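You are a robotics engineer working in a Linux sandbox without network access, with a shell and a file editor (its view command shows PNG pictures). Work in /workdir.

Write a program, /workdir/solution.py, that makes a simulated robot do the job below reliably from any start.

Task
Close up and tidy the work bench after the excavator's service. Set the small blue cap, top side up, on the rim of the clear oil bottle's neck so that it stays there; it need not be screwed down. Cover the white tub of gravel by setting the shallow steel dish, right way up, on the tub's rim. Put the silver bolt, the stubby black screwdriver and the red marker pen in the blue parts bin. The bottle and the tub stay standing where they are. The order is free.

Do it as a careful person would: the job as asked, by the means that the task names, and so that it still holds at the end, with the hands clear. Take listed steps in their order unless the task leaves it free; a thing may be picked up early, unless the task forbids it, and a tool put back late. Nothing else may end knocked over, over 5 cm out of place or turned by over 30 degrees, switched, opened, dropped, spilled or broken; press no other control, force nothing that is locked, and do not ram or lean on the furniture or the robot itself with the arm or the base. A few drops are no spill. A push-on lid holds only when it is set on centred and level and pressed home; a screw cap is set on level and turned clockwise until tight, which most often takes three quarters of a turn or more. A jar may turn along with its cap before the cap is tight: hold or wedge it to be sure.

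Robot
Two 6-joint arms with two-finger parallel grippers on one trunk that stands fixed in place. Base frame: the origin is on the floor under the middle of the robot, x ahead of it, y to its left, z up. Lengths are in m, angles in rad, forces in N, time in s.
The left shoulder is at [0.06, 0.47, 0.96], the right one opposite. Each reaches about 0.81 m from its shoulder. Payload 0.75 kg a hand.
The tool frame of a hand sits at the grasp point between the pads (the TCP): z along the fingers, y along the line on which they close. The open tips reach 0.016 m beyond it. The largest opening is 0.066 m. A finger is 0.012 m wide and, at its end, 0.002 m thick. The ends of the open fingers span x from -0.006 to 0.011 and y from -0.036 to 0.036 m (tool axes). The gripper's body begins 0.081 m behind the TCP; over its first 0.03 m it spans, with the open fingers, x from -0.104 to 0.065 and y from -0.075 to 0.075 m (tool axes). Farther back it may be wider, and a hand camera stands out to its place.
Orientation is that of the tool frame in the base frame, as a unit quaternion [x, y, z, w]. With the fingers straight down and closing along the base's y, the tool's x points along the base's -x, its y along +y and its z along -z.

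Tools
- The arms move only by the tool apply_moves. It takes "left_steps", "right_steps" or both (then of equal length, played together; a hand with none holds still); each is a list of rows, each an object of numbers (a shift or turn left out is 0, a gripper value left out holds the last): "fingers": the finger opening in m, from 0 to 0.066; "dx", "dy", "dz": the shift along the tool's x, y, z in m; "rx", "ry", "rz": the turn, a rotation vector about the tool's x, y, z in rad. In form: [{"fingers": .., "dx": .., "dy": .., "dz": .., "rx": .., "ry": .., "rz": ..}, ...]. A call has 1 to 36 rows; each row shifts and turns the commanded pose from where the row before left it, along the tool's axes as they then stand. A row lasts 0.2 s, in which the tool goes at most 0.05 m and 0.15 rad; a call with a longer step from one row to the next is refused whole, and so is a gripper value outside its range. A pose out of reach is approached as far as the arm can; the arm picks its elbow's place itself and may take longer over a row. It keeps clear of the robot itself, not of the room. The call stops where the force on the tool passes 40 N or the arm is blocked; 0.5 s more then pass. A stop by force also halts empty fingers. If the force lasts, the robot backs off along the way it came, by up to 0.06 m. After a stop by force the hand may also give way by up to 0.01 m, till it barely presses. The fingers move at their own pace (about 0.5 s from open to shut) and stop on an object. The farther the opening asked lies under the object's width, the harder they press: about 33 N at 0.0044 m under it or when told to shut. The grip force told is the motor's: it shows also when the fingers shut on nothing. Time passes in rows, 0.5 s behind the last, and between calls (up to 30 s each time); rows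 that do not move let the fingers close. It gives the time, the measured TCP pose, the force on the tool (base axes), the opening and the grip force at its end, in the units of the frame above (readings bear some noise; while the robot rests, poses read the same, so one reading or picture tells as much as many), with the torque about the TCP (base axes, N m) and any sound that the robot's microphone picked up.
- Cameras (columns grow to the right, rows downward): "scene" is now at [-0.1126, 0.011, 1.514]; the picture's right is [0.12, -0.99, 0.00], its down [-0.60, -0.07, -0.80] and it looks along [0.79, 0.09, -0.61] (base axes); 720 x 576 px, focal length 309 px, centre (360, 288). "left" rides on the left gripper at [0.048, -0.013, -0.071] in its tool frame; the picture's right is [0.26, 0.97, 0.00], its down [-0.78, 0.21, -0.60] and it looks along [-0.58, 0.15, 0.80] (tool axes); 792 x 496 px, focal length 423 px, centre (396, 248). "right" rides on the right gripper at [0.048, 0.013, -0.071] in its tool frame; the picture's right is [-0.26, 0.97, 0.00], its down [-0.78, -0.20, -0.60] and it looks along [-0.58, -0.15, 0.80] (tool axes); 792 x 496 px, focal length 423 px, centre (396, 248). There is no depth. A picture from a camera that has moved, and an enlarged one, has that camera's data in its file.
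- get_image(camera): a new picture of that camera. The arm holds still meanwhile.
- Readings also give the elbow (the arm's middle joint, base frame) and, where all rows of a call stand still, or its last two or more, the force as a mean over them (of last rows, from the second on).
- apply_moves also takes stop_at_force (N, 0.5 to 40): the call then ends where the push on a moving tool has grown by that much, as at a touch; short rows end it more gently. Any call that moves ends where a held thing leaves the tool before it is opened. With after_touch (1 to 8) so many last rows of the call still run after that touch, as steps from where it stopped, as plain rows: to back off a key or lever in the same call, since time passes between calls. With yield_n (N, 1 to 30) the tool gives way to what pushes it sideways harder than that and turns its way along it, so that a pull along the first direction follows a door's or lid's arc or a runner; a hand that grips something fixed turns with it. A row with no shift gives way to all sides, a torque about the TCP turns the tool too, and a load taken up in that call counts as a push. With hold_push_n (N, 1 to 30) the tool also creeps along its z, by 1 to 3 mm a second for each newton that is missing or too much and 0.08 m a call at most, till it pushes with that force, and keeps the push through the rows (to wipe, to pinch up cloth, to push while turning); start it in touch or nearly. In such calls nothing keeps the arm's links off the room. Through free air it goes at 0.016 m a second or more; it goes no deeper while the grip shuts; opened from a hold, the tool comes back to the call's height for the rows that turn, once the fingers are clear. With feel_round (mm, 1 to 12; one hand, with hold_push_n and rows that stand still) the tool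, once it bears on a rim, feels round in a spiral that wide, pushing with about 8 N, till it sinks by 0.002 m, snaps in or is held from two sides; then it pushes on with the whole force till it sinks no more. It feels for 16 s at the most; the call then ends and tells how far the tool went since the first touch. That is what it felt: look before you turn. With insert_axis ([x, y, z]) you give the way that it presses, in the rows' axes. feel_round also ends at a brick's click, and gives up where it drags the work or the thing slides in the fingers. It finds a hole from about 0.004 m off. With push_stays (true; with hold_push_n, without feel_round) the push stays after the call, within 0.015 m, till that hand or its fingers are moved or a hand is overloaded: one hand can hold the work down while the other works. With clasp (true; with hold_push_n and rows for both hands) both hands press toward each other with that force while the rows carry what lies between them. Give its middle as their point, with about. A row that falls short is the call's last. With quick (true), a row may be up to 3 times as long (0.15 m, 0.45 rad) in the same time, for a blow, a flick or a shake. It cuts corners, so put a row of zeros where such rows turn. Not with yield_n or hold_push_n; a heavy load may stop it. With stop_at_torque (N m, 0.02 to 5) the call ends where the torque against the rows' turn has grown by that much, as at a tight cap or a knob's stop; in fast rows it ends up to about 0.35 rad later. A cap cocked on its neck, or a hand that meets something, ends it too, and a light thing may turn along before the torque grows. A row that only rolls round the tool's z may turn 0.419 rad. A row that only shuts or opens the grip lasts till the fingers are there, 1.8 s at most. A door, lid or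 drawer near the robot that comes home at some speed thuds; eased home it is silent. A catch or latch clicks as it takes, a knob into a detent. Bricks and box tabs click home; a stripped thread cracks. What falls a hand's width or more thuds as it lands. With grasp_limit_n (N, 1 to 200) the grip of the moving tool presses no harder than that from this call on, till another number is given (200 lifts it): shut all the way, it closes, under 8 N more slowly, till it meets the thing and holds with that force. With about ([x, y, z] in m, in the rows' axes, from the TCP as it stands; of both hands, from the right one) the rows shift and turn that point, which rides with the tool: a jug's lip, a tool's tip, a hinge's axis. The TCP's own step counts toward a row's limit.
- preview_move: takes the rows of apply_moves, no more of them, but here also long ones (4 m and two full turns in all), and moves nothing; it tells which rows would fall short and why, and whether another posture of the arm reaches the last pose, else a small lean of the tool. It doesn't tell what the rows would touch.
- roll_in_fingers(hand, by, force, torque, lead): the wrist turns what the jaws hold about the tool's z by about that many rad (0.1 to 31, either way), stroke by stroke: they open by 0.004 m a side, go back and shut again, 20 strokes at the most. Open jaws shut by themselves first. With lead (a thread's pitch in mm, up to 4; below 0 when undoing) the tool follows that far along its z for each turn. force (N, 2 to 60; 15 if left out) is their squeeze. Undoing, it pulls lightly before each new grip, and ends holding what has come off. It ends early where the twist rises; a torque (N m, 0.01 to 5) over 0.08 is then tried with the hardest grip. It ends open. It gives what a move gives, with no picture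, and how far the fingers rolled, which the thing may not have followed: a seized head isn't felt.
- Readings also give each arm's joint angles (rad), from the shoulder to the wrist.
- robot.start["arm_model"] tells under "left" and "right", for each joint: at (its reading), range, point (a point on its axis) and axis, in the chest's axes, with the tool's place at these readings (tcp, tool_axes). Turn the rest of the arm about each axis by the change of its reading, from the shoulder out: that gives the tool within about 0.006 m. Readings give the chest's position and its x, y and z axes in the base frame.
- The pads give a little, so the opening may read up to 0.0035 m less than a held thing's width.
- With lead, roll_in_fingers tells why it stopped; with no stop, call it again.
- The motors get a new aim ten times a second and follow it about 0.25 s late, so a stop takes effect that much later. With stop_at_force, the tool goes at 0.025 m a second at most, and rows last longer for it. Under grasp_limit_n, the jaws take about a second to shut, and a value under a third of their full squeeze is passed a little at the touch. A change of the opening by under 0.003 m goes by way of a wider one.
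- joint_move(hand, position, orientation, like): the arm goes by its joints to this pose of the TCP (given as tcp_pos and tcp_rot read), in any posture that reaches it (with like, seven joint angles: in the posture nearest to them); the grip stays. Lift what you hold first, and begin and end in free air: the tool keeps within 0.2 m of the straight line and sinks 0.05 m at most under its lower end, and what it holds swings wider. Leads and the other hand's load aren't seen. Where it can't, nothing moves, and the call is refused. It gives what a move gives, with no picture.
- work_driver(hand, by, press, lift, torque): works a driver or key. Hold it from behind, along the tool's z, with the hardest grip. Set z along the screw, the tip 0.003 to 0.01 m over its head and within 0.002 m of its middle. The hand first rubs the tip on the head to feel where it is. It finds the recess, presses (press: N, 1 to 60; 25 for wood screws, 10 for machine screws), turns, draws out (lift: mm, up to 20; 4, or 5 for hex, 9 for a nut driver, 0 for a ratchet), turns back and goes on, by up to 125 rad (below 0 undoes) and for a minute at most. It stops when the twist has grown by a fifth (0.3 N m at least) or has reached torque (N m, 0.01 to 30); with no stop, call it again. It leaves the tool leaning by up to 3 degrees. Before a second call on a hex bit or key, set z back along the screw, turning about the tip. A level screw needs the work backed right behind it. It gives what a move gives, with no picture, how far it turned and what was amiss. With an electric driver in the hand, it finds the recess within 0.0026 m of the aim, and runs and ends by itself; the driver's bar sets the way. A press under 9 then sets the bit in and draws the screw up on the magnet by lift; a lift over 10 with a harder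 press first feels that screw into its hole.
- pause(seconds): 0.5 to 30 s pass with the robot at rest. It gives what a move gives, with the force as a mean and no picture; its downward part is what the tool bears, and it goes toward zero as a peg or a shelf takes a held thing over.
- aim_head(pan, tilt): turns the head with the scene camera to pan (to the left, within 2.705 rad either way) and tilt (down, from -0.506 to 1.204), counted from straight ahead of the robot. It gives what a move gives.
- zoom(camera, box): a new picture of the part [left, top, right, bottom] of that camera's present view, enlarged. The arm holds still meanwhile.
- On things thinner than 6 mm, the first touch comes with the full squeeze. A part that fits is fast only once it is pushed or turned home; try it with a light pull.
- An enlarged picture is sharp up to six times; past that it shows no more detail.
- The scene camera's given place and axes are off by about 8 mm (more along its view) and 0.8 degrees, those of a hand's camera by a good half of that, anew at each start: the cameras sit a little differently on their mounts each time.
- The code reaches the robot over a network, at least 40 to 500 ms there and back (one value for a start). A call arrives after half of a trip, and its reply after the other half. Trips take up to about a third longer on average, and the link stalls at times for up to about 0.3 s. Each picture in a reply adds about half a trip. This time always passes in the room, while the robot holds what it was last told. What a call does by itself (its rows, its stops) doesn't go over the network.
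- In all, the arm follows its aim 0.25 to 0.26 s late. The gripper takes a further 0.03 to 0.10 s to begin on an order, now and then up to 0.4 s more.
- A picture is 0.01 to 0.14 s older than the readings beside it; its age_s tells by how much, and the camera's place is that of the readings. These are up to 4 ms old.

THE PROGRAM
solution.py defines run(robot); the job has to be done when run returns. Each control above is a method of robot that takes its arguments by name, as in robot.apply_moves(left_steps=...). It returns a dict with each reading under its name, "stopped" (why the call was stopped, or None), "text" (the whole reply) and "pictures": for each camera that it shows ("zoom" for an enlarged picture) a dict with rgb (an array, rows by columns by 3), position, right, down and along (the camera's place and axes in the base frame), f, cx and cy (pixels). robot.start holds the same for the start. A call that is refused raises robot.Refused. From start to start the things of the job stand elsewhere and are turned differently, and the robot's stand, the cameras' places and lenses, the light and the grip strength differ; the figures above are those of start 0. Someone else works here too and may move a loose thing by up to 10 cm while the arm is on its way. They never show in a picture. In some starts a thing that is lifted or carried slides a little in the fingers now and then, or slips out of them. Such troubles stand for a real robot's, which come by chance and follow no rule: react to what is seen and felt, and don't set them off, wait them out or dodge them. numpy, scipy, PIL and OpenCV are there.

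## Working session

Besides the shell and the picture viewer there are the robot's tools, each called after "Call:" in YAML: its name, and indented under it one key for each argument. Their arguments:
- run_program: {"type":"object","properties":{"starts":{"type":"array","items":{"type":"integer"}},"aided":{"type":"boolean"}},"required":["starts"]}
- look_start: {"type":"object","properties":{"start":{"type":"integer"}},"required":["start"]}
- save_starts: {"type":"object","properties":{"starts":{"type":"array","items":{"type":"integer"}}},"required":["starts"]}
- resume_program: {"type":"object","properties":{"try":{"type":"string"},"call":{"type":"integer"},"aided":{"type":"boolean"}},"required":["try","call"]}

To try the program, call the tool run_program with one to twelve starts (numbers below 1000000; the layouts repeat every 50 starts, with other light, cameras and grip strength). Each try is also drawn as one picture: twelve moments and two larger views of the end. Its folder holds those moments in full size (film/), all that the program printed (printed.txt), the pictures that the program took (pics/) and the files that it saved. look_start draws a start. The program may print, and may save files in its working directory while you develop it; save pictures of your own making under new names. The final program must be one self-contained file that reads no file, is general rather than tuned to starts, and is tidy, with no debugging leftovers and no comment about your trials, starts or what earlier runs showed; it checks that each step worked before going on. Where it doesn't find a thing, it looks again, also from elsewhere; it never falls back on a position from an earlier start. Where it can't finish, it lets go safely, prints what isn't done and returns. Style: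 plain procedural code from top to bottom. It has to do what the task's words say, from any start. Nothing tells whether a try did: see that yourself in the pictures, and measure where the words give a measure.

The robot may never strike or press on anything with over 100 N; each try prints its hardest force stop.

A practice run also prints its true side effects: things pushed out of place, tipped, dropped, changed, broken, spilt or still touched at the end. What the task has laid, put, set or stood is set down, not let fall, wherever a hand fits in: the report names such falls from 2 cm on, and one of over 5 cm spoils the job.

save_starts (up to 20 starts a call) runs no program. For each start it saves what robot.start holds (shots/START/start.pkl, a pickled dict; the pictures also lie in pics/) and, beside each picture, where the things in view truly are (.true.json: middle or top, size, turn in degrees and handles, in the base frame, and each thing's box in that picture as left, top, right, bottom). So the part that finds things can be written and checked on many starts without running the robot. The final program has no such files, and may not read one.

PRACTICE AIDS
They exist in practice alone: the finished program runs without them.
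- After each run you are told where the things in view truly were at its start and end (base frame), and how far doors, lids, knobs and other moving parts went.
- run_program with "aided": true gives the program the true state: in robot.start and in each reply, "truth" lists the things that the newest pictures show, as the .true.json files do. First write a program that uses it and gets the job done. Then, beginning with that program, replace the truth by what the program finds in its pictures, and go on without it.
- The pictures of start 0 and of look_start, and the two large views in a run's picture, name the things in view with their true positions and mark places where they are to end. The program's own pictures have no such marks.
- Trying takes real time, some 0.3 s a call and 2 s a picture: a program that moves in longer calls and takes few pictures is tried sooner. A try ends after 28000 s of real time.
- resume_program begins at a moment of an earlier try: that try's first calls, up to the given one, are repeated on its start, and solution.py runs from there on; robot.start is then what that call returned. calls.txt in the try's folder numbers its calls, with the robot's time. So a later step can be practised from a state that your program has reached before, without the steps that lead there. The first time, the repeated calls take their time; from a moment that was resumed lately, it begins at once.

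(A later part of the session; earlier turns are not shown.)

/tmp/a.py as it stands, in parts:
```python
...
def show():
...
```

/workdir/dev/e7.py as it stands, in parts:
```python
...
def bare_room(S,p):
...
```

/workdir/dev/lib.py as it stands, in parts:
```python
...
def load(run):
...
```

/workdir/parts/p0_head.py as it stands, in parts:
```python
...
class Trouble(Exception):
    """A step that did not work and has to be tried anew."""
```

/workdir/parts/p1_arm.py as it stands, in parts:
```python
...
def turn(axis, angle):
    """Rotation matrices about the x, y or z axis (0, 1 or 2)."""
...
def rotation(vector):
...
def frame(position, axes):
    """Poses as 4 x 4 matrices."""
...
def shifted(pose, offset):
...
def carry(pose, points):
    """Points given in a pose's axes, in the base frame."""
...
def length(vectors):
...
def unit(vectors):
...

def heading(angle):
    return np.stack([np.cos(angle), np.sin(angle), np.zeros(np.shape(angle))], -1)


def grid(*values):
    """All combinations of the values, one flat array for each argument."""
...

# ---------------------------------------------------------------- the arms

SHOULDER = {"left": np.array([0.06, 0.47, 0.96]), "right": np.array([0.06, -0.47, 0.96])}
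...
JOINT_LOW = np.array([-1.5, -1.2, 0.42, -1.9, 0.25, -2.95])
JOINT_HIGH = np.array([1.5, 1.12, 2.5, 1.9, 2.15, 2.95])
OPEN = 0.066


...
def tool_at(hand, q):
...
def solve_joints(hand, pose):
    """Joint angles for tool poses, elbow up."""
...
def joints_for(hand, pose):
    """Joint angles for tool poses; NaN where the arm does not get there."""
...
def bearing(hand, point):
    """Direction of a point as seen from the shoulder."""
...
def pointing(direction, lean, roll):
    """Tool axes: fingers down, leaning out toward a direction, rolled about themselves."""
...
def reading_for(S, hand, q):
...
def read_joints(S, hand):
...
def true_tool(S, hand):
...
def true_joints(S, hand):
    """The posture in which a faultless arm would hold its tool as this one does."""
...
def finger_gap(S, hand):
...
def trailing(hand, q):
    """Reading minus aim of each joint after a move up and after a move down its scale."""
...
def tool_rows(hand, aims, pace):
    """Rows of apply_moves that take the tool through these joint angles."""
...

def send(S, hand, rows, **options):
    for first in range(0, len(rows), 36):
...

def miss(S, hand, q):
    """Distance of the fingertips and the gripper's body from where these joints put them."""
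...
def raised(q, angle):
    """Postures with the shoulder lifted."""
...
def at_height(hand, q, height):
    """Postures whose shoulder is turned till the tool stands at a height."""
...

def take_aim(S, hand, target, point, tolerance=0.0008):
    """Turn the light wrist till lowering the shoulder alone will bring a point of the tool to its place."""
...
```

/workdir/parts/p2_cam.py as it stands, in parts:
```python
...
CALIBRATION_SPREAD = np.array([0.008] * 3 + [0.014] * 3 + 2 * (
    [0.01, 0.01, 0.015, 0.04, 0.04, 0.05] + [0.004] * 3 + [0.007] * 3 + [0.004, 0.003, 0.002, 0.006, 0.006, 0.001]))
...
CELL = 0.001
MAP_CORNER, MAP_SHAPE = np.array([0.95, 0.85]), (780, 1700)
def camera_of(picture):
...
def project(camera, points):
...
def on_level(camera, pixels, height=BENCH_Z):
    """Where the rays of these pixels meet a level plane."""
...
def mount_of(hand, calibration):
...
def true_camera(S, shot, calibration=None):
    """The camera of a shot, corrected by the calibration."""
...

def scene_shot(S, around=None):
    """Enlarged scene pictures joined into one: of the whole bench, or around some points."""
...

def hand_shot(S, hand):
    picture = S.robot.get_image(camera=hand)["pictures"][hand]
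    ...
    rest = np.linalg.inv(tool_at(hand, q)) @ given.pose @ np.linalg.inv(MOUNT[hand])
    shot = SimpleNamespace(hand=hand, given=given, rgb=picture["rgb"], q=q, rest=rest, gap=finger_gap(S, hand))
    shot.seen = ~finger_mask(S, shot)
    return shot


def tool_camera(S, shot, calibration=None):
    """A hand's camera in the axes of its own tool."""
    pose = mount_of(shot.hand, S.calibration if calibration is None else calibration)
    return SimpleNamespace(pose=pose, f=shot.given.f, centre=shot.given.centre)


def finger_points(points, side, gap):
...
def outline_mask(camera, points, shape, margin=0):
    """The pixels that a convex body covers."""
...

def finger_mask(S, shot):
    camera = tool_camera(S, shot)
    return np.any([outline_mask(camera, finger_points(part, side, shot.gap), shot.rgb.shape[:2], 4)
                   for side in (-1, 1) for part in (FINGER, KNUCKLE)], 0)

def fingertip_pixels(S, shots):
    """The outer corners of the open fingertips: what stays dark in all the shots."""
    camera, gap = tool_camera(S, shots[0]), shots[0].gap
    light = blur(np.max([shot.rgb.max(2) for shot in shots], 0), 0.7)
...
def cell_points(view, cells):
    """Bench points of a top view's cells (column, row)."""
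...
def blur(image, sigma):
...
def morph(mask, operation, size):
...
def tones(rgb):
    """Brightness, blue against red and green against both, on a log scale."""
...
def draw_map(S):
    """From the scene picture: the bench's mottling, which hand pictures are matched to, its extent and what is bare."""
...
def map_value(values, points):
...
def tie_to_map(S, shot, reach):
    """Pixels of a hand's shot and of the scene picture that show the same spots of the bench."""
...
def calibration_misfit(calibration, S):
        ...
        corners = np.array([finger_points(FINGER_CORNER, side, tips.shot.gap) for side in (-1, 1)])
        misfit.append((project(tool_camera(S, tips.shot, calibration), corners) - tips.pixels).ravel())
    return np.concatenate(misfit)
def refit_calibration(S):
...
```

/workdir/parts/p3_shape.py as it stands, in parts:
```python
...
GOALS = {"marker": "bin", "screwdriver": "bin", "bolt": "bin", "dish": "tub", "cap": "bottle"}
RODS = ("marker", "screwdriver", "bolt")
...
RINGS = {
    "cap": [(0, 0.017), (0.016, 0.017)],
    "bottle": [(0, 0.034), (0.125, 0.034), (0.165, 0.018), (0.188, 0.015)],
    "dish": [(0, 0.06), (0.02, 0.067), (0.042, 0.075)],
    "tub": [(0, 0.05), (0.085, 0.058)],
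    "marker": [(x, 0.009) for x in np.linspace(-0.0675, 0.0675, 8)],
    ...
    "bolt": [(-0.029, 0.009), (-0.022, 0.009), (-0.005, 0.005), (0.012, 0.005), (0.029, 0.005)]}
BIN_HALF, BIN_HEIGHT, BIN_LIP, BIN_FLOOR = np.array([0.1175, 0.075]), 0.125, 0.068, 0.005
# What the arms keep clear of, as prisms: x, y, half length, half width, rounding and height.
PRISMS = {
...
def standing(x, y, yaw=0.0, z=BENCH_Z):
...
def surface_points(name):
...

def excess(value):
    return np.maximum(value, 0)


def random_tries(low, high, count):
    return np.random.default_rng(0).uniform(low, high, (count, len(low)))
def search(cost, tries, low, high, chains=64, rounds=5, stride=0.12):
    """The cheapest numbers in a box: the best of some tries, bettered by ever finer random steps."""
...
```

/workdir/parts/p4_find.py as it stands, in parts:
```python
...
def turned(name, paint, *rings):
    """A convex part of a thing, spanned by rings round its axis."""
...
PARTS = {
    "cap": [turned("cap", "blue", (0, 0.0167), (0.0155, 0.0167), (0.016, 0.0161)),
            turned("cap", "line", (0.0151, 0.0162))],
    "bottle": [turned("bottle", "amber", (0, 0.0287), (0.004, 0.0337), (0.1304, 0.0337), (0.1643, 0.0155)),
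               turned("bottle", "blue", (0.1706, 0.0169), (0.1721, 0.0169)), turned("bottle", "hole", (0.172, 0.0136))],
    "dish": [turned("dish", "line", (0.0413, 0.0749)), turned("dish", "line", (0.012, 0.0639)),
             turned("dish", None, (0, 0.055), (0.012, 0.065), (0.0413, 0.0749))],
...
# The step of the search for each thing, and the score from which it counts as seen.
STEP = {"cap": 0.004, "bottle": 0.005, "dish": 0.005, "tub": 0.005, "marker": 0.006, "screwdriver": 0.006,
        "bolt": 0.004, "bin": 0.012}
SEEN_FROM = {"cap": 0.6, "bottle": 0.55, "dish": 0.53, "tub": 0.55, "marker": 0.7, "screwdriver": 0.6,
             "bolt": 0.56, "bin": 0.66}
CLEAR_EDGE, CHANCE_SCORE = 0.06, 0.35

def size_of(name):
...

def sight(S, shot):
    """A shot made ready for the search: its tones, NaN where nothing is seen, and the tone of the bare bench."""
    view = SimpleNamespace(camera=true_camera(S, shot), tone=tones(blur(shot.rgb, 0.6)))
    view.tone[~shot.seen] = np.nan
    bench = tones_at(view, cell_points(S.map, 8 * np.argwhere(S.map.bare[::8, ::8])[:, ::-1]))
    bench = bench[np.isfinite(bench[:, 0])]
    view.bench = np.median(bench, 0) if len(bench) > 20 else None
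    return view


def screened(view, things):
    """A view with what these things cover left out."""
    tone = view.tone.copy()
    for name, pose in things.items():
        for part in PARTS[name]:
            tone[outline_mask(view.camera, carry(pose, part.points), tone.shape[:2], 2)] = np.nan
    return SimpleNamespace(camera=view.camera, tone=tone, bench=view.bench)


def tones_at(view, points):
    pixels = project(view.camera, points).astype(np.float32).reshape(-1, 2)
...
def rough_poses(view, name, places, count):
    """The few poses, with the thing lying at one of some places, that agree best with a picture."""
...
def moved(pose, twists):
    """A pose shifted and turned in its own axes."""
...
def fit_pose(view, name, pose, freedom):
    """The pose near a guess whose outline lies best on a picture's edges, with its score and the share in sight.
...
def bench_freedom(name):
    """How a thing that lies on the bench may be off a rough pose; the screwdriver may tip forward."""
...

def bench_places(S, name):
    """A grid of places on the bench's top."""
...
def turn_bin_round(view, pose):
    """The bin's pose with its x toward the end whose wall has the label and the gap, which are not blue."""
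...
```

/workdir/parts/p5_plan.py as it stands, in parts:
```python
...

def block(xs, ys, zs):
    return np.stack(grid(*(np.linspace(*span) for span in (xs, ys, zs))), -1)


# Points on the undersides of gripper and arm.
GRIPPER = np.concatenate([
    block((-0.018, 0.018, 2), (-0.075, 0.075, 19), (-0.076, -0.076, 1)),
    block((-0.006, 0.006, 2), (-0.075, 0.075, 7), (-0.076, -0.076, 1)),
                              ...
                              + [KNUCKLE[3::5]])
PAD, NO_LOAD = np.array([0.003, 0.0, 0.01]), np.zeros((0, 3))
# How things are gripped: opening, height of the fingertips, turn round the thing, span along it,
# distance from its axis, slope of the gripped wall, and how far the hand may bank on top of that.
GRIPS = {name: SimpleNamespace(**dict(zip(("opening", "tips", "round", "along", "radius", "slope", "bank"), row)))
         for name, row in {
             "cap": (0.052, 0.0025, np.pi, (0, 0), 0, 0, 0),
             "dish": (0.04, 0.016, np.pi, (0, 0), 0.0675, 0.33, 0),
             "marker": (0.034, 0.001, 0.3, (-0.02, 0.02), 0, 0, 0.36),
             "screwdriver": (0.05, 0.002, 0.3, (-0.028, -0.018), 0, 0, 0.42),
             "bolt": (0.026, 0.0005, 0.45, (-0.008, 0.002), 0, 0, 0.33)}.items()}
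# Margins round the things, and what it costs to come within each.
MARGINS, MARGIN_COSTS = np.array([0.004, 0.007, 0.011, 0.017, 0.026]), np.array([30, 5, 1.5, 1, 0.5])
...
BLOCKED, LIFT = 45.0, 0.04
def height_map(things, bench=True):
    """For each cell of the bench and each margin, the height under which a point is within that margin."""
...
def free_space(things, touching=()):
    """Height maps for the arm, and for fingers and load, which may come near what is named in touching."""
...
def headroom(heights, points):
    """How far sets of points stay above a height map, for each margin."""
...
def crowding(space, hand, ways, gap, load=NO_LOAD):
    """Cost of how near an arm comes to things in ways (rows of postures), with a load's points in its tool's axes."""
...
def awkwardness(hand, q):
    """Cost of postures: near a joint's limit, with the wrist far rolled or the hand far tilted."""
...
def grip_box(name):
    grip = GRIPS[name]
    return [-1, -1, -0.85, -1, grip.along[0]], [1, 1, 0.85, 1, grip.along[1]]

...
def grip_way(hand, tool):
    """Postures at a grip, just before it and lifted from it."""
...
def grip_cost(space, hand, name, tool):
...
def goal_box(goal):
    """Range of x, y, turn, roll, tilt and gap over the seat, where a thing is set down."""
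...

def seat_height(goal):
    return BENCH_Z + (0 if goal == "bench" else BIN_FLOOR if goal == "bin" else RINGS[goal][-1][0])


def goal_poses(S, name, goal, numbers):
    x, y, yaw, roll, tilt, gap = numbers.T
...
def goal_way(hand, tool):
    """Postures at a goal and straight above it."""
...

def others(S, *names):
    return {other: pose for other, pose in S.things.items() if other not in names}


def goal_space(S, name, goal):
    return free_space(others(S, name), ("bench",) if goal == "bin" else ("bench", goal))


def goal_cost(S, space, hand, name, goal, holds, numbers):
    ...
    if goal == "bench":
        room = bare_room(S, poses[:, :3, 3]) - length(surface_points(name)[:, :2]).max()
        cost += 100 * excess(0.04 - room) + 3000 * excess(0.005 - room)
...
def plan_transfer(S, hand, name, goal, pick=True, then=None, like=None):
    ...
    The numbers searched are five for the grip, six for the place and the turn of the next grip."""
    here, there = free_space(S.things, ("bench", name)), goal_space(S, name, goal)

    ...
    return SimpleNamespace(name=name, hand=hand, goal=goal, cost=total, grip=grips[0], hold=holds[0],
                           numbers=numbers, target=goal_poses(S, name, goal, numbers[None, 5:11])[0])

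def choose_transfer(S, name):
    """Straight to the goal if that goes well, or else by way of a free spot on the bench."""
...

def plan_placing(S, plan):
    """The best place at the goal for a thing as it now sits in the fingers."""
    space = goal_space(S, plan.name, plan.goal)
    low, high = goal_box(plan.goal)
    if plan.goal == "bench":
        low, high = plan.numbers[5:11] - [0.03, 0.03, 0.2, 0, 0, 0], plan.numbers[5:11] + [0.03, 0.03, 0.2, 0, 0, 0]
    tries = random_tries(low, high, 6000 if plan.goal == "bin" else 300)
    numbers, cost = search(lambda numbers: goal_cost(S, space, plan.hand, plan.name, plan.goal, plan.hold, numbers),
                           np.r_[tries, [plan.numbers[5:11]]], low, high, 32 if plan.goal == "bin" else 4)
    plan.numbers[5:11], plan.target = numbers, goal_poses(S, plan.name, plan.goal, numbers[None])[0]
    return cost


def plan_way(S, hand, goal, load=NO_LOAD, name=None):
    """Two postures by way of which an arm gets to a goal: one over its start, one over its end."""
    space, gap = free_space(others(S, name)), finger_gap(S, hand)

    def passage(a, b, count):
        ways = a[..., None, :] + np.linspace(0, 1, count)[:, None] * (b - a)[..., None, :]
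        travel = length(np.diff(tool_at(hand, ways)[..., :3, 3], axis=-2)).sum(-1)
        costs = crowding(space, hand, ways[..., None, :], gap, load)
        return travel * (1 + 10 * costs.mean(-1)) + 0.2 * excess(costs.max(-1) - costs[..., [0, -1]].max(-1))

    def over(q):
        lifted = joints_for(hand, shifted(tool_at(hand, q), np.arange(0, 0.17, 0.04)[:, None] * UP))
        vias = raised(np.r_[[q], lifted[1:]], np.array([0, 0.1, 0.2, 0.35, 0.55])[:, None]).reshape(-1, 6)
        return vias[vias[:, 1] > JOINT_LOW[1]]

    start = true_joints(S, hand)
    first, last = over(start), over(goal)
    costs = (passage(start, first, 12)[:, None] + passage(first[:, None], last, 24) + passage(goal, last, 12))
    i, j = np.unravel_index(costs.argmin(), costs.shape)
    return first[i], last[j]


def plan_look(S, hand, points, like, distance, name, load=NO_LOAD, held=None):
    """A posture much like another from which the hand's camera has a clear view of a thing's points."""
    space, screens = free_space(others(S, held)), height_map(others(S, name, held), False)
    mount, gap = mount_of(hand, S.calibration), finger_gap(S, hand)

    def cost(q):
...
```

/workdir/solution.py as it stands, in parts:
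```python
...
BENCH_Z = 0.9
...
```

```bash
cd /workdir && cp -r parts /tmp/parts_v1 && python3 - <<'EOF'
def sub(p,a,b,count=1):
    s=open(p).read(); assert a in s,(p,a); open(p,'w').write(s.replace(a,b) if count==0 else s.replace(a,b,count))
p='parts/p1_arm.py'
s=open(p).read()
i=s.index('def send('); j=s.index('def miss(')
s=s[:i]+'''def send(S, hand, rows):
    for first in range(0, len(rows), 36):
        S.reply = S.robot.apply_moves(**{hand + "_steps": rows[first:first + 36]})
        if S.reply["stopped"]:
            S.lag[hand] = np.mean(trailing(hand, read_joints(S, hand)), 0)
            raise Trouble(f"the {hand} arm was stopped: {S.reply['stopped']}")


def follow(S, hand, q, pace=1.0):
    """Move to true joint angles, aiming ahead by what each joint will trail."""
    here, q = read_joints(S, hand), reading_for(S, hand, q)
    lag = np.where(np.abs(q - here) < 0.002, S.lag[hand], np.where(q > here, *trailing(hand, q)))
    shares = np.linspace(0, 1, int(np.abs(q - here).max() / 0.05) + 2)[1:, None]
    aims = np.r_[[here - S.lag[hand]], here + shares * (q - here) - lag]
    send(S, hand, tool_rows(hand, aims, pace) + [STILL])
    here = read_joints(S, hand)
    S.lag[hand] = np.clip(here - aims[-1], *trailing(hand, here))


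def nudge(S, hand, change):
    """Change the joints' aims a little, as they stand."""
    aim = read_joints(S, hand) - S.lag[hand]
    send(S, hand, tool_rows(hand, [aim, aim + change], 0.1) + [STILL])
    S.lag[hand] = read_joints(S, hand) - aim - change


'''+s[j:]
i=s.index('def take_aim(')
s=s[:i]+'''def move_to(S, hand, q, pace, tolerance=0.02):
    """Go to a posture and make sure that the arm has got there."""
    for allowed in (0.004, tolerance):
        if miss(S, hand, q) > allowed:
            follow(S, hand, q, pace)
    if miss(S, hand, q) > tolerance + 0.008:
        raise Trouble(f"something holds the {hand} arm up")


def take_aim(S, hand, target, point, tolerance=0.0008):
    """Turn the light wrist till lowering the shoulder alone will bring a point of the tool to its place."""
    def error(q):
        return (carry(tool_at(hand, at_height(hand, q, target[2, 3])), point[None]) - carry(target, point[None]))[..., 0, :2]

    for _ in range(5):
        q = true_joints(S, hand)
        if length(error(q)) < tolerance:
            break
        slopes = (error(q + 0.001 * np.eye(6)[3:5]) - error(q)) / 0.001
        q[3:5] -= np.linalg.solve(slopes @ slopes.T + 0.03 ** 2 * np.eye(2), slopes @ error(q))
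        follow(S, hand, q, pace=0.5)


def hover(S, hand, target, height, point):
    """Come to rest a little above a pose of the tool, on the way down to it."""
    move_to(S, hand, at_height(hand, solve_joints(hand, target), target[2, 3] + height), 0.4, 0.006)
    take_aim(S, hand, target, point)


def lower(S, hand, height, press=0.005):
    """Lower the tool by the shoulder alone, to a height or till it bears on something; gives how far it stays above."""
    above, lost = true_tool(S, hand)[2, 3] - height, 0
    while above > 0.0007 and lost < press:
        q, step = true_joints(S, hand), np.clip(0.5 * above, 0.002, 0.006)
        nudge(S, hand, at_height(hand, q, height + above - step) - q)
        before, above = above, true_tool(S, hand)[2, 3] - height
        lost = excess(lost + step - (before - above))
    return above


def lift(S, hand, height):
    follow(S, hand, solve_joints(hand, shifted(true_tool(S, hand), height * UP)), 0.4)


def set_fingers(S, hand, opening):
    if abs(finger_gap(S, hand) - opening) > 0.002:
        send(S, hand, [{"fingers": float(opening)}, STILL, STILL])


'''
s=s.replace('OPEN = 0.066\n','OPEN, STILL = 0.066, {"dx": 0.0}\n')
s=s.replace('''def heading(angle):''','''def excess(value):
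    return np.maximum(value, 0)


def heading(angle):''')
s=s.replace('''# ---------------------------------------------------------------- the arms
''','''def block(xs, ys, zs):
    """Points that fill a box; each argument is from, to and count."""
    return np.stack(grid(*(np.linspace(*span) for span in (xs, ys, zs))), -1)


# ---------------------------------------------------------------- the arms
''')
open(p,'w').write(s)

p='parts/p3_shape.py'
sub(p,'''def excess(value):
    return np.maximum(value, 0)


''','')
sub(p,'''BIN_HALF, BIN_HEIGHT, BIN_LIP, BIN_FLOOR = np.array([0.1175, 0.075]), 0.125, 0.068, 0.005
''','''BIN_HALF, BIN_INSIDE, BIN_HEIGHT, BIN_LIP = np.array([0.1175, 0.075]), np.array([0.106, 0.069]), 0.125, 0.068
# How high a thing's foot rests in each goal, and by how much the dish and the cap sink past their rims.
SEAT_Z = {"bench": BENCH_Z, "bin": BENCH_Z + 0.004, "tub": BENCH_Z + 0.075, "bottle": BENCH_Z + 0.179}
SINK = 0.009
''')
sub(p,'''    "dish": [(0, 0.06), (0.02, 0.067), (0.042, 0.075)],
''','''    "neck": [(-0.017, 0.017), (0, 0.015)],
    "dish": [(0, 0.06), (0.02, 0.067), (0.042, 0.075)],
''')

p='parts/p2_cam.py'
sub(p,'''    shot = SimpleNamespace(hand=hand, given=given, rgb=picture["rgb"], q=q, rest=rest, gap=finger_gap(S, hand))
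    shot.seen = ~finger_mask(S, shot)
    return shot


def tool_camera(S, shot, calibration=None):
    """A hand's camera in the axes of its own tool."""
    pose = mount_of(shot.hand, S.calibration if calibration is None else calibration)
    return SimpleNamespace(pose=pose, f=shot.given.f, centre=shot.given.centre)
''','''    return SimpleNamespace(hand=hand, given=given, rgb=picture["rgb"], seen=~finger_mask(S, hand), q=q, rest=rest,
                           gap=finger_gap(S, hand))


def tool_camera(S, hand, calibration=None):
    """A hand's camera in the axes of its own tool."""
    camera = camera_of(S.robot.start["pictures"][hand])
    camera.pose = mount_of(hand, S.calibration if calibration is None else calibration)
    return camera
''')
sub(p,'''def finger_mask(S, shot):
    camera = tool_camera(S, shot)
    return np.any([outline_mask(camera, finger_points(part, side, shot.gap), shot.rgb.shape[:2], 4)
''','''def finger_mask(S, hand):
    camera, shape = tool_camera(S, hand), S.robot.start["pictures"][hand]["rgb"].shape[:2]
    return np.any([outline_mask(camera, finger_points(part, side, finger_gap(S, hand)), shape, 4)
''')
sub(p,'tool_camera(S, shots[0]), shots','tool_camera(S, shots[0].hand), shots')
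sub(p,'tool_camera(S, tips.shot, calibration)','tool_camera(S, tips.shot.hand, calibration)')
s=open(p).read()
i=s.index('def scene_shot('); j=s.index('def hand_shot(')
s=s[:i]+'''def scene_shot(S):
    """Enlarged scene pictures of the whole bench, joined into one."""
    rows = [[S.robot.zoom(camera="scene", box=[left, top, left + 180, top + 144])["pictures"]["zoom"]
             for left in range(0, 720, 180)] for top in (144, 288)]
    rgb = np.vstack([np.hstack([picture["rgb"] for picture in row]) for row in rows])
    return SimpleNamespace(hand=None, given=camera_of(rows[0][0]), rgb=rgb, seen=np.ones(rgb.shape[:2], bool))


'''+s[j:]
open(p,'w').write(s)

p='parts/p4_find.py'
sub(p,'''    "dish": [turned("dish", "line", (0.0413''','''    "neck": [turned("neck", "blue", (-0.0174, 0.0169), (-0.0159, 0.0169)), turned("neck", "hole", (-0.016, 0.0136))],
    "dish": [turned("dish", "line", (0.0413''')
sub(p,'''STEP = {"cap": 0.004, "bottle": 0.005, "dish": 0.005, "tub": 0.005, "marker": 0.006, "screwdriver": 0.006,
        "bolt": 0.004, "bin": 0.012}
SEEN_FROM = {"cap": 0.6, "bottle": 0.55, "dish": 0.53, "tub": 0.55, "marker": 0.7, "screwdriver": 0.6,
             "bolt": 0.56, "bin": 0.66}
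''','''STEP = {"cap": 0.004, "bottle": 0.005, "neck": 0.004, "dish": 0.005, "tub": 0.005, "marker": 0.006,
        "screwdriver": 0.006, "bolt": 0.004, "bin": 0.012}
SEEN_FROM = {"cap": 0.6, "bottle": 0.55, "neck": 0.7, "dish": 0.53, "tub": 0.55, "marker": 0.7,
             "screwdriver": 0.6, "bolt": 0.56, "bin": 0.66}
''')
s=open(p).read()
i=s.index('def sight('); j=s.index('def tones_at(')
s=s[:i]+'''def sight(S, shot):
    """A shot made ready for the search: its tones and the tone of the bare bench."""
    view = SimpleNamespace(hand=shot.hand, camera=true_camera(S, shot), tone=tones(blur(shot.rgb, 0.6)), seen=shot.seen, bench=None)
    bench = tones_at(screened(view, {}), cell_points(S.map, 8 * np.argwhere(S.map.bare[::8, ::8])[:, ::-1]))
    bench = bench[np.isfinite(bench[:, 0])]
    view.bench = np.median(bench, 0) if len(bench) > 20 else None
    return view


def screened(view, things):
    """A view with NaN for what the fingers and these things cover."""
    seen = view.seen.copy()
    for name, pose in things.items():
        for part in PARTS[name]:
            seen &= ~outline_mask(view.camera, carry(pose, part.points), seen.shape, 2)
    return SimpleNamespace(**{**vars(view), "seen": seen, "tone": np.where(seen[..., None], view.tone, np.nan)})


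'''+s[j:]
i=s.index('def bench_places(')
s=s[:i]+'''def turn_bin_round(view, pose, former):
    """The bin's pose with its x toward the end whose wall has the label and the gap, which are not blue."""
    ends = sorted([pose, pose @ standing(0, 0, np.pi, 0)], key=lambda end: -end[:3, 0] @ former[:3, 0])
    wall = block((0.114, 0.114, 1), (-0.055, 0.055, 12), (0.03, 0.115, 12))
    blues = np.array([tones_at(view, carry(end, wall))[:, 1] for end in ends])
    others = np.sum(blues[:, np.isfinite(blues).all(0)] < 0.17 + (0.17 if view.bench is None else view.bench[1]), 1)
    return ends[int(others[1] > others[0] + 3)]


'''
open(p,'w').write(s)
EOF
cat > parts/p4_track.py <<'EOF'
# ---------------------------------------------------------------- keeping track of the things
# S.things holds the poses of the things that are known and not in a hand.

LARGE = ("bin", "tub", "bottle", "dish")
EXPECTED = 0.07


def others(S, *names):
    return {other: pose for other, pose in S.things.items() if other not in names}


def support(S, name):
    """The goal of a thing if the thing lies in or on it, else the bench."""
    goal = GOALS.get(name)
    if name not in S.things or goal not in S.things:
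        return "bench"
    place = (np.linalg.inv(S.things[goal]) @ S.things[name])[:3, 3]
    if goal == "bin":
        return goal if (np.abs(place[:2]) < BIN_HALF).all() else "bench"
    return goal if length(place[:2]) < 0.04 and place[2] > 0.04 else "bench"


def is_done(S, name):
    """Whether a thing lies in the bin, or level and centred in its rim."""
    goal = support(S, name)
    if goal in ("bench", "bin"):
        return goal == "bin"
    pose = S.things[name]
    off, height = length((pose - S.things[goal])[:2, 3]), pose[2, 3] - SEAT_Z[goal]
    return off < (0.005 if name == "cap" else 0.012) and height < 0.006 and pose[2, 2] > np.cos(0.16)


def note(S, view, name, pose):
    """Record where a thing was seen; what lies in the bin goes along with it."""
    former = S.things.get(name, pose)
    if name == "bin":
        pose = turn_bin_round(view, pose, former)
        for rod in [rod for rod in RODS if support(S, rod) == name]:
            S.things[rod] = pose @ np.linalg.inv(former) @ S.things[rod]
    S.things[name] = pose


def displacement(name, pose, other):
    """How far a thing's middle, or one of its ends, lies from where it does in another pose."""
    ends = np.array([[-0.5, 0, 0], [0.5, 0, 0]]) * size_of(name) * (name in RODS + ("bin",))
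    return length(carry(pose, ends) - carry(other, ends)).max()


def expect(S, view, name, freedom=None):
    """Fit a thing where it is known to be; tells whether it is there, and whether it is surely gone."""
    def distance(pose):
        return length(pose[:2, 3] - view.camera.pose[:2, 3])

    nearer = {other: pose for other, pose in others(S, name, support(S, name)).items()
              if distance(pose) < distance(S.things[name]) and support(S, other) != "bin" or support(S, other) == name}
    fit = fit_pose(screened(view, nearer), name, S.things[name], bench_freedom(name) if freedom is None else freedom)
    fit.there = fit.share > 0.3 and fit.score > SEEN_FROM[name] - EXPECTED
    fit.gone = fit.share > 0.3 and not fit.there
    return fit


def track(S, view, name, freedom=None):
    """Better a thing's pose from a view; False if it is not seen there."""
    fit = expect(S, view, name, freedom)
    if fit.there:
        note(S, view, name, fit.pose)
    return fit.there


def find(S, views, name, places, good):
    """Search views for a thing at some places, and record the best of the good fits."""
    found = []
    for view in views:
        clear = screened(view, {} if name in LARGE else others(S, name, *["bin"] * (places[0, 2] > BENCH_Z)))
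        near = places[length(places - view.camera.pose[:3, 3]) < (0.5 if view.hand else np.inf)]
        fits = [fit_pose(clear, name, guess, bench_freedom(name)) for guess in rough_poses(clear, name, near, 6)]
        found += [(fit, clear) for fit in fits if good(fit)]
    if found:
        fit, clear = max(found, key=lambda pair: pair[0].merit)
        note(S, clear, name, fit.pose)
    return bool(found)


def find_on_bench(S, views, name):
    """Search the front part of the bench, where the arms reach, for a thing."""
    places = np.stack(grid(np.arange(0.2, 0.85, STEP[name]), np.arange(-0.75, 0.65, STEP[name]), [BENCH_Z]), -1)
    depth = 0.45 if name in LARGE else 0.4
    places = places[map_value(S.map.bench, places) & ~map_value(S.map.bench, places - [depth, 0, 0])]
    return find(S, views, name, places,
                lambda fit: fit.share > 0.75 and fit.score > SEEN_FROM[name] and (name in LARGE or fit.on_bench > 0.65))


def find_nearby(S, view, name):
    """Search a view for a thing that has been pushed aside."""
    offsets = np.stack(grid(*[np.arange(-0.11, 0.11, STEP[name])] * 2, [0]), -1)
    return find(S, [view], name, S.things[name][:3, 3] + offsets, lambda fit: fit.share > 0.3 and fit.score > SEEN_FROM[name])


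def find_in_bin(S, view):
    """Search the bin's floor for the small parts; those that were not seen there are forgotten."""
    expected = {rod: S.things.pop(rod) for rod in RODS if support(S, rod) == "bin"}
    for rod in RODS:
        if rod not in S.things:
            floor = np.stack(grid(*(np.arange(-half, half, STEP[rod]) for half in BIN_INSIDE), [SEAT_Z["bin"] - BENCH_Z]), -1)
            least = SEEN_FROM[rod] - EXPECTED * (rod in expected)
            find(S, [view], rod, carry(S.things["bin"], floor), lambda fit: fit.share > 0.3 and fit.score > least)


def find_on_rim(S, view, name):
    """Look for the dish or the cap on its rim, level or cocked."""
    goal, clear = GOALS[name], screened(view, {})
    seat = standing(*S.things[goal][:2, 3], 0, SEAT_Z[goal])
    tilts = np.r_[[[0, 0, 0]], heading(np.arange(6) * np.pi / 3) * 0.006 / size_of(name)[0] * 2]
    freedom = np.diag([0.008, 0.008, 0.006, 0.15, 0.15, 0])[:5]
    fits = [fit_pose(clear, name, shifted(seat, 0.005 * tilt.any() * UP) @ frame([0, 0, 0], rotation(tilt)), freedom) for tilt in tilts]
    fit = max(fits, key=lambda fit: fit.merit)
    if fit.share > 0.3 and fit.score > SEEN_FROM[name]:
        note(S, view, name, fit.pose)
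    else:
        S.things.pop(name, None)


def see_load(S, view, plan):
    """Measure how a thing sits in the fingers; gives its pose, and whether it was made out."""
    name, tool = plan.name, view.camera.pose @ np.linalg.inv(mount_of(plan.hand, S.calibration))
    clear = view if name == "cap" else screened(view, {})

    def fitted(hold, scale):
        axes, pad = hold[:3, :3].T, carry(hold, PAD[None])[0]
        slides = np.r_[np.c_[axes, 0 * axes], np.c_[np.cross(pad, axes), axes]]
        return fit_pose(clear, name, tool @ np.linalg.inv(hold), slides * scale * LOOSENESS[:, None])

    fit = fitted(plan.hold, 1)
    if fit.score < SEEN_FROM[name] + EXPECTED:
        slips = [frame(PAD + [slide, 0, 0], turn(1, pivot)) @ frame(-PAD, np.eye(3))
                 for slide, pivot in zip(*grid([-0.008, 0, 0.008], [-0.6, -0.3, 0, 0.3, 0.6]))]
        fit = max([fitted(plan.hold @ slip, 1) for slip in slips], key=lambda other: other.score * (other.share > 0.2))
    fit = fitted(np.linalg.inv(fit.pose) @ tool, 0.5)
    if fit.share > 0.2 and fit.score > SEEN_FROM[name]:
        plan.hold = np.linalg.inv(fit.pose) @ tool
        S.load = carry(np.linalg.inv(plan.hold), surface_points(name))
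    return tool @ np.linalg.inv(plan.hold), fit.share > 0.2 and fit.score > SEEN_FROM[name]


EOF
python3 - <<'EOF'
def sub(p,a,b):
    s=open(p).read(); assert a in s,(p,a); open(p,'w').write(s.replace(a,b))
p='/workdir/parts/p5_plan.py'
sub(p,'''def block(xs, ys, zs):
    return np.stack(grid(*(np.linspace(*span) for span in (xs, ys, zs))), -1)


''','')
sub(p,'''PAD, NO_LOAD = np.array([0.003, 0.0, 0.01]), np.zeros((0, 3))
# How things are gripped: opening, height of the fingertips, turn round the thing, span along it,
# distance from its axis, slope of the gripped wall, and how far the hand may bank on top of that.
GRIPS = {name: SimpleNamespace(**dict(zip(("opening", "tips", "round", "along", "radius", "slope", "bank"), row)))
         for name, row in {
             "cap": (0.052, 0.0025, np.pi, (0, 0), 0, 0, 0),
             "dish": (0.04, 0.016, np.pi, (0, 0), 0.0675, 0.33, 0),
             "marker": (0.034, 0.001, 0.3, (-0.02, 0.02), 0, 0, 0.36),
             "screwdriver": (0.05, 0.002, 0.3, (-0.028, -0.018), 0, 0, 0.42),
             "bolt": (0.026, 0.0005, 0.45, (-0.008, 0.002), 0, 0, 0.33)}.items()}
''','''NO_LOAD = np.zeros((0, 3))
# How things are gripped: the fingers' opening before and on the thing, height of the fingertips, turn round
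# the thing, span along it, distance from its axis, slope of the gripped wall, the hand's bank and its most pitch.
GRIP_FIELDS = ("opening", "width", "tips", "round", "along", "radius", "slope", "bank", "pitch")
GRIPS = {name: SimpleNamespace(**dict(zip(GRIP_FIELDS, row))) for name, row in {
    "cap": (0.052, (0.028, 0.036), 0.0025, np.pi, (0, 0), 0, 0, 0, -0.25),
    "dish": (0.04, (0.0012, 0.008), 0.016, np.pi, (0, 0), 0.0675, 0.33, 0, 0.85),
    "marker": (0.034, (0.012, 0.021), 0.001, 0.3, (-0.02, 0.02), 0, 0, 0.36, 0.85),
    "screwdriver": (0.05, (0.024, 0.039), 0.002, 0.3, (-0.028, -0.018), 0, 0, 0.42, 0.85),
    "bolt": (0.026, (0.005, 0.02), 0.0005, 0.45, (-0.008, 0.002), 0, 0, 0.33, 0.85)}.items()}
# From how far, and at what slant, a hand's camera looks at each goal.
LOOKS = {"bin": (0.32, 0.0), "tub": (0.25, 0.5), "bottle": (0.17, 0.6)}
''')
sub(p,'[1, 1, 0.85, 1, grip.along[1]]','[1, 1, grip.pitch, 1, grip.along[1]]')
sub(p,'''def seat_height(goal):
    return BENCH_Z + (0 if goal == "bench" else BIN_FLOOR if goal == "bin" else RINGS[goal][-1][0])


''','')
sub(p,'seat_height(goal)','SEAT_Z[goal]')
sub(p,'''def others(S, *names):
    return {other: pose for other, pose in S.things.items() if other not in names}


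def goal_space(S, name, goal):
    return free_space(others(S, name), ("bench",) if goal == "bin" else ("bench", goal))
''','''def bare_room(S, name):
    """For each cell of the map, how far round it the bench is bare or covered by this thing alone."""
    shown = on_level(S.map.camera, project(S.map.camera, carry(S.sources[name], surface_points(name))))
    hull = cv2.convexHull(((MAP_CORNER - shown[:, :2]) / CELL)[:, ::-1].astype(np.int32))
    own = morph(cv2.fillConvexPoly(np.zeros(MAP_SHAPE, np.uint8), hull, 1), cv2.MORPH_DILATE, 31)
    bare = morph((S.map.bare | own) & S.map.bench, cv2.MORPH_CLOSE, 25)
    return cv2.distanceTransform(bare.astype(np.uint8), cv2.DIST_L2, 5) * CELL


def goal_space(S, name, goal):
    space = free_space(others(S, name), ("bench",) if goal == "bin" else ("bench", goal))
    space.room = bare_room(S, name) if goal == "bench" else None
    return space
''')
sub(p,'''        cost += 3000 * excess(SEAT_Z[goal] + 0.002 - tips[..., 2].min(-1))
''','''        cost += 3000 * excess(SEAT_Z[goal] + 0.002 - tips[..., 2].min(-1))
        inside = carry(np.linalg.inv(S.things[goal]), np.concatenate([tips, carry(poses, surface_points(name))], -2))
        cost += 20000 * excess(np.abs(inside[..., :2]) - BIN_INSIDE).max((-2, -1))
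''')
sub(p,'room = bare_room(S, poses[:, :3, 3]) -','room = map_value(space.room, poses[:, :3, 3]) -')
sub(p,'free_space(S.things, ("bench", name)), goal_space','free_space(S.things, ("bench", name, support(S, name))), goal_space')
s=open(p).read()
i=s.index('def plan_placing(')
s=s[:i]+'''def plan_placing(S, plan):
    """The best place at the goal for a thing as it now sits in the fingers."""
    space, (low, high) = goal_space(S, plan.name, plan.goal), goal_box(plan.goal)
    if plan.then:
        low, high = plan.numbers[5:11] - [0.02, 0.02, 0.1, 0, 0, 0], plan.numbers[5:11] + [0.02, 0.02, 0.1, 0, 0, 0]
    wide = plan.goal in ("bin", "bench") and not plan.then
    tries = np.r_[random_tries(low, high, 6000 if wide else 300), [np.clip(plan.numbers[5:11], low, high)]]
    numbers, cost = search(lambda numbers: goal_cost(S, space, plan.hand, plan.name, plan.goal, plan.hold, numbers),
                           tries, low, high, 32 if wide else 4)
    if cost > BLOCKED:
        raise Trouble(f"no way to set the {plan.name} down as it is held")
    plan.numbers[5:11], plan.target = numbers, goal_poses(S, plan.name, plan.goal, numbers[None])[0]


def plan_way(S, hand, goal):
    """Two postures by way of which an arm gets to a goal: one over its start, one over its end."""
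    space, gap = free_space(S.things), finger_gap(S, hand)

    def passage(a, b, count):
        ways = a[..., None, :] + np.linspace(0, 1, count)[:, None] * (b - a)[..., None, :]
        travel = length(np.diff(tool_at(hand, ways)[..., :3, 3], axis=-2)).sum(-1)
        costs = crowding(space, hand, ways[..., None, :], gap, S.load)
        return travel * (1 + 10 * costs.mean(-1)) + 0.2 * excess(costs.max(-1) - costs[..., [0, -1]].max(-1))

    def over(q):
        lifted = joints_for(hand, shifted(tool_at(hand, q), np.arange(0, 0.17, 0.04)[:, None] * UP))
        vias = raised(np.r_[[q], lifted[1:]], np.array([0, 0.1, 0.2, 0.35, 0.55])[:, None]).reshape(-1, 6)
        return vias[vias[:, 1] > JOINT_LOW[1]]

    start = true_joints(S, hand)
    first, last = over(start), over(goal)
    costs = (passage(start, first, 12)[:, None] + passage(first[:, None], last, 24) + passage(goal, last, 12))
    i, j = np.unravel_index(costs.argmin(), costs.shape)
    return first[i], last[j]


def plan_look(S, hand, goal, like):
    """A posture much like another from which the hand's camera sees a goal past the fingers and their load."""
    points = surface_points(goal)
    if goal == "bin":
        points = block((-0.11, 0.11, 5), (-0.07, 0.07, 3), (0, 0.12 if S.load.size else 0, 2))
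    points = carry(S.things[goal], points[points[:, 2] > points[:, 2].max() - (1 if goal == "bin" else 0.03)])
    space, screens = free_space(S.things), height_map(others(S, goal, *[name for name in GOALS if support(S, name) == goal]), False)
    camera, blind, (distance, slant) = tool_camera(S, hand), finger_mask(S, hand), LOOKS[goal]
    if S.load.size:
        blind |= outline_mask(camera, S.load, blind.shape)
    blind = morph(np.pad(blind, 300, constant_values=True), cv2.MORPH_DILATE, 21)
    depth = cv2.distanceTransform(blind.astype(np.uint8), cv2.DIST_L2, 3)

    def cost(q):
        tool = tool_at(hand, q)
        pixels = np.clip(project(camera, carry(np.linalg.inv(tool), points)) + 300, 0, np.subtract(depth.shape[::-1], 1)).astype(int)
        covered = depth[pixels[..., 1], pixels[..., 0]]
        eye = (tool @ camera.pose)[:, :3, 3]
        rays = points[::3, None] + np.linspace(0.05, 0.8, 12)[:, None] * (eye[:, None, None] - points[::3, None])
        hidden, away = (headroom(screens, rays)[..., 0] < 0).mean(-1), eye - points.mean(0)
        return ((20 * np.minimum(covered / 20, 1) + covered / 20).mean(-1) + 15 * hidden
                + (np.log(length(away) / distance) / 0.15) ** 2 + ((np.arccos(unit(away)[:, 2]) - slant) / 0.2) ** 2
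                + 3 * crowding(space, hand, q[:, None], finger_gap(S, hand), S.load) + awkwardness(hand, q)
                + ((q - like) ** 2) @ [2, 1, 1, 1, 1, 1])

    low, high = np.maximum(like - 0.9, JOINT_LOW + 0.03), np.minimum(like + 0.9, JOINT_HIGH - 0.03)
    return search(cost, random_tries(low, high, 3000), low, high, 16)[0]


'''
s=s.replace('''numbers=numbers, target=goal_poses(S, name, goal, numbers[None, 5:11])[0])''','''numbers=numbers, target=goal_poses(S, name, goal, numbers[None, 5:11])[0], then=then)''')
open(p,'w').write(s)
sub('/workdir/parts/p4_track.py','''EXPECTED = 0.07
''','''EXPECTED = 0.07
# The middle of the pads, and how far a gripped thing may be shifted and turned about it.
PAD, LOOSENESS = np.array([0.003, 0.0, 0.01]), np.array([0.008, 0.002, 0.006, 0.06, 0.2, 0.1])
''')
EOF
cat > parts/p6_job.py <<'EOF'
# ---------------------------------------------------------------- looking around

# Where the left hand looks at the bench from above: its place, lean and roll. The right hand mirrors it.
SWEEP = (([0.33, 0.42, 1.17], 0, 0), ([0.5, 0.4, 1.17], 0.3, 1.5), ([0.5, 0.1, 1.17], 0.6, -1.0),
         ([0.42, 0.2, 1.17], 0.2, 2.6), ([0.42, 0.25, 1.17], 0.2, -1.4))


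def approach(S, hand, q):
    """Go to where the way down to a posture begins."""
    first, last = plan_way(S, hand, q)
    move_to(S, hand, first, 0.5)
    move_to(S, hand, last, 1.0)


def travel(S, hand, q):
    approach(S, hand, q)
    move_to(S, hand, q, 0.5)


def park(S, hand):
    travel(S, hand, joints_for(hand, frame([0.3, SHOULDER[hand][1], 1.19], pointing(0, 0, 0))))


def tie_in(S, shot, reach):
    tie = tie_to_map(S, shot, reach)
    if tie:
        S.ties.append(tie)
        refit_calibration(S)


def look(S, hand):
    """A view from a hand's camera, which also betters the calibration."""
    shot = hand_shot(S, hand)
    tie_in(S, shot, 15)
    return sight(S, shot)


def sweep(S, hand):
    """Shots of a hand's half of the bench from above."""
    side, shots = np.sign(SHOULDER[hand][1]), []
    set_fingers(S, hand, OPEN)
    for place, lean, roll in SWEEP:
        place = np.multiply(place, [1, side, 1])
        move_to(S, hand, joints_for(hand, frame(place, pointing(bearing(hand, place), lean, roll * side))), 1.0)
        shots.append(hand_shot(S, hand))
    park(S, hand)
    return shots


def calibrate(S):
    """Fit the cameras and the arms' joints to one another by the bench's mottling; gives the hands' views."""
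    for hand in HANDS:
        park(S, hand)
    S.reply = S.robot.aim_head(pan=0.0, tilt=0.77)
    S.scene, shots = scene_shot(S), []
    draw_map(S)
    for hand in HANDS:
        own = sweep(S, hand)
        for shot in own:
            tie_in(S, shot, 60)
        S.fingertips.append(fingertip_pixels(S, own))
        shots += own
    draw_map(S)
    S.ties = [tie for tie in (tie_to_map(S, shot, 6) for shot in shots) if tie]
    refit_calibration(S)
    return [sight(S, shot) for shot in shots]


def survey(S, views=()):
    """With the arms out of the way, see in the scene camera's picture where everything is now."""
    S.scene = scene_shot(S)
    draw_map(S)
    view = sight(S, S.scene)
    for name in LARGE + RODS + ("cap",):
        if name in S.things and support(S, name) != "bin":
            fit = expect(S, view, name)
            if fit.there and support(S, name) == "bench":
                note(S, view, name, fit.pose)
            elif fit.gone and not find_on_bench(S, [view], name) and support(S, name) == "bench":
                del S.things[name]
        elif name not in S.things and not find_on_bench(S, [view], name):
            find_on_bench(S, views, name)


def inspect(S, goal, hand=None):
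    """Look from close by at what lies in or on a goal; a hand that is not there yet goes there and back."""
    place = S.things[goal][:3, 3] + (SEAT_Z[goal] - BENCH_Z + 0.15) * UP
    arm = hand or min(HANDS, key=lambda arm: length(place - SHOULDER[arm]))
    like = true_joints(S, arm) if hand else solve_joints(arm, frame(place, pointing(bearing(arm, place), 0.4, 0)))
    posture = plan_look(S, arm, goal, np.clip(like, JOINT_LOW, JOINT_HIGH))
    travel(S, arm, posture)
    set_fingers(S, arm, OPEN)
    view = look(S, arm)
    if goal == "bin":
        track(S, view, goal)
        find_in_bin(S, view)
    else:
        find_on_rim(S, view, next(name for name in GOALS if GOALS[name] == goal))
    park(S, arm)


def seek(S, name):
    """Look from elsewhere for a thing that the scene camera does not show."""
    if GOALS.get(name) in S.things:
        inspect(S, GOALS[name])
    if name not in S.things:
        find_on_bench(S, [sight(S, shot) for hand in HANDS for shot in sweep(S, hand)], name)
    if name not in S.things:
        raise Hindrance(f"the {name} is nowhere to be seen")


# ---------------------------------------------------------------- moving a thing

def check_grip(S, plan):
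    low, high = GRIPS[plan.name].width
    if not low < finger_gap(S, plan.hand) < high:
        raise Trouble(f"the {plan.name} is not between the fingers")


def check_unmoved(S, view, name, tolerance):
    fit = expect(S, view, name)
    if fit.gone or fit.there and displacement(name, fit.pose, S.things[name]) > tolerance:
        raise Trouble(f"the {name} has moved")


def pick_up(S, plan):
    hand, name = plan.hand, plan.name
    set_fingers(S, hand, GRIPS[name].opening)
    for _ in range(3):
        former = S.things[name]
        space = free_space(S.things, ("bench", name, support(S, name)))
        if not grip_cost(space, hand, name, (former @ plan.grip)[None])[0] < BLOCKED:
            raise Trouble(f"the {name} needs another grip")
        travel(S, hand, grip_way(hand, former @ plan.grip)[1])
        if not track(S, look(S, hand), name):
            del S.things[name]
            raise Trouble(f"the {name} is not where it was")
        if displacement(name, S.things[name], former) < 0.006:
            break
    tool = S.things[name] @ plan.grip
    hover(S, hand, tool, 0.01, PAD)
    check_unmoved(S, sight(S, hand_shot(S, hand)), name, 0.008)
    above = lower(S, hand, tool[2, 3], 0.003)
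    if above > 0.005:
        raise Trouble(f"the fingers do not get down round the {name}")
    set_fingers(S, hand, 0)
    check_grip(S, plan)
    S.sources[name], plan.hold = S.things.pop(name), shifted(plan.hold, above * UP)
    S.load = carry(np.linalg.inv(plan.hold), surface_points(name))
    lift(S, hand, LIFT)
    check_grip(S, plan)
    see_load(S, sight(S, hand_shot(S, hand)), plan)


def look_past_load(S, plan):
    """A view in which the held thing is measured and then left out."""
    check_grip(S, plan)
    view = look(S, plan.hand)
    return screened(view, {plan.name: see_load(S, view, plan)[0]})


def confirm_goal(S, plan):
    """Look at the goal on the way to it, and follow it if it has been moved."""
    for _ in range(3):
        former = S.things[plan.goal]
        plan_placing(S, plan)
        travel(S, plan.hand, plan_look(S, plan.hand, plan.goal, goal_way(plan.hand, plan.target @ plan.hold)[1]))
        view = look_past_load(S, plan)
        if not track(S, view, plan.goal) and not find_nearby(S, view, plan.goal):
            break
        if displacement(plan.goal, S.things[plan.goal], former) < 0.008:
            return
    raise Trouble(f"the {plan.goal} is not where it was")


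def centre_cap(S, plan):
    """Steer the hovering cap over the neck, with both in one picture; gives the tool's height at the rim."""
    hand = plan.hand
    for _ in range(4):
        view = sight(S, hand_shot(S, hand))
        cap, seen = see_load(S, view, plan)
        neck = standing(*S.things["bottle"][:2, 3], 0, SEAT_Z["bottle"] + SINK)
        fit = fit_pose(screened(view, {"cap": cap}), "neck", neck, 0.005 * np.eye(3, 6))
        if not seen or fit.share < 0.15 or fit.score < SEEN_FROM["neck"]:
            raise Trouble("the cap and the neck are not both in sight")
        before = true_tool(S, hand)
        target = shifted(before, fit.pose[:3, 3] - cap[:3, 3])
        if before[2, 3] > target[2, 3] + 0.004:
            lower(S, hand, target[2, 3] + 0.003)
        take_aim(S, hand, target, np.linalg.inv(plan.hold)[:3, 3], 0.0004)
        if length((true_tool(S, hand) - before)[:3, 3]) < 0.001:
            break
    return target[2, 3]


def put_down(S, plan):
    hand, name, goal = plan.hand, plan.name, plan.goal
    if goal != "bench":
        confirm_goal(S, plan)
    plan_placing(S, plan)
    posture = goal_way(hand, plan.target @ plan.hold)[1]
    approach(S, hand, posture)
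    if goal == "bin":
        check_unmoved(S, look_past_load(S, plan), goal, 0.012)
    move_to(S, hand, posture, 0.5)
    check_grip(S, plan)
    see_load(S, sight(S, hand_shot(S, hand)), plan)
    tool = plan.target @ plan.hold
    if goal in ("bin", "bench"):
        hover(S, hand, tool, 0.01, np.linalg.inv(plan.hold)[:3, 3])
        seated = lower(S, hand, tool[2, 3] - 0.001, 0.003) < 0.015
    else:
        hover(S, hand, shifted(tool, SINK * UP), 0.009, np.linalg.inv(plan.hold)[:3, 3])
        if name == "cap":
            seated = lower(S, hand, centre_cap(S, plan) - 0.006, 0.004) < 0.0025
        else:
            seated = 0.002 < lower(S, hand, tool[2, 3] - 0.014) < 0.02
    if not seated:
        raise Trouble(f"the {name} does not come to rest where it should")
    check_grip(S, plan)
    let_go(S, plan)
    S.things[name] = plan.target


def let_go(S, plan):
    S.load = NO_LOAD
    set_fingers(S, plan.hand, GRIPS[plan.name].opening)
    lift(S, plan.hand, LIFT)


def deliver(S, plan):
    """Put a held thing at its goal; if that does not work, back on the bench."""
    for goal in [plan.goal] * 4 + ["bench"] * 3:
        if goal != plan.goal:
            plan.goal, plan.then = goal, None
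        try:
            return put_down(S, plan)
        except Trouble as trouble:
            check_grip(S, plan)
            print(f"Trying again: {trouble}.")
            lift(S, plan.hand, 0.025)
    raise Trouble(f"there is no place for the {plan.name}")


def transfer(S, plan):
    try:
        pick_up(S, plan)
        deliver(S, plan)
    except Trouble as trouble:
        print(f"Starting over: {trouble}.")
        let_go(S, plan)
        park(S, plan.hand)
        return
    if plan.goal == "bench":
        S.detours[plan.name] += 1
        park(S, plan.hand)
    else:
        inspect(S, plan.goal, plan.hand)


def bring(S, name, limit):
    """Get a thing to its goal, unless that is harder than a limit."""
    for _ in range(4):
        for needed in (GOALS[name], name):
            if needed not in S.things:
                seek(S, needed)
        if is_done(S, name):
            return
        S.sources[name] = S.things[name]
        plan = choose_transfer(S, name)
        if plan.cost > limit:
            raise Hindrance(f"the {name} is hard to get at")
        transfer(S, plan)
        survey(S)


# ---------------------------------------------------------------- the job

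def run(robot):
    S = SimpleNamespace(robot=robot, reply=robot.start, lag={hand: np.zeros(6) for hand in HANDS}, load=NO_LOAD,
                        calibration=np.zeros(len(CALIBRATION_SPREAD)), ties=[], fingertips=[],
                        things={}, sources={}, detours=dict.fromkeys(GOALS, 0))
    survey(S, calibrate(S))
    for limit in (BLOCKED / 2, BLOCKED, BLOCKED):
        for name in GOALS:
            try:
                bring(S, name, limit)
            except Trouble as trouble:
                print(f"Left for later: {trouble}.")
    undone = [f"the {name} is not at the {goal}" for name, goal in GOALS.items() if not is_done(S, name)]
    print("Not done: " + "; ".join(undone) + "." if undone else "All done.")
EOF
sed -i 's/raise Hindrance/raise Trouble/' parts/p6_job.py; ls parts
```

```text
p0_head.py
p1_arm.py
p2_cam.py
p3_shape.py
p4_find.py
p4_track.py
p5_plan.py
p6_job.py
```

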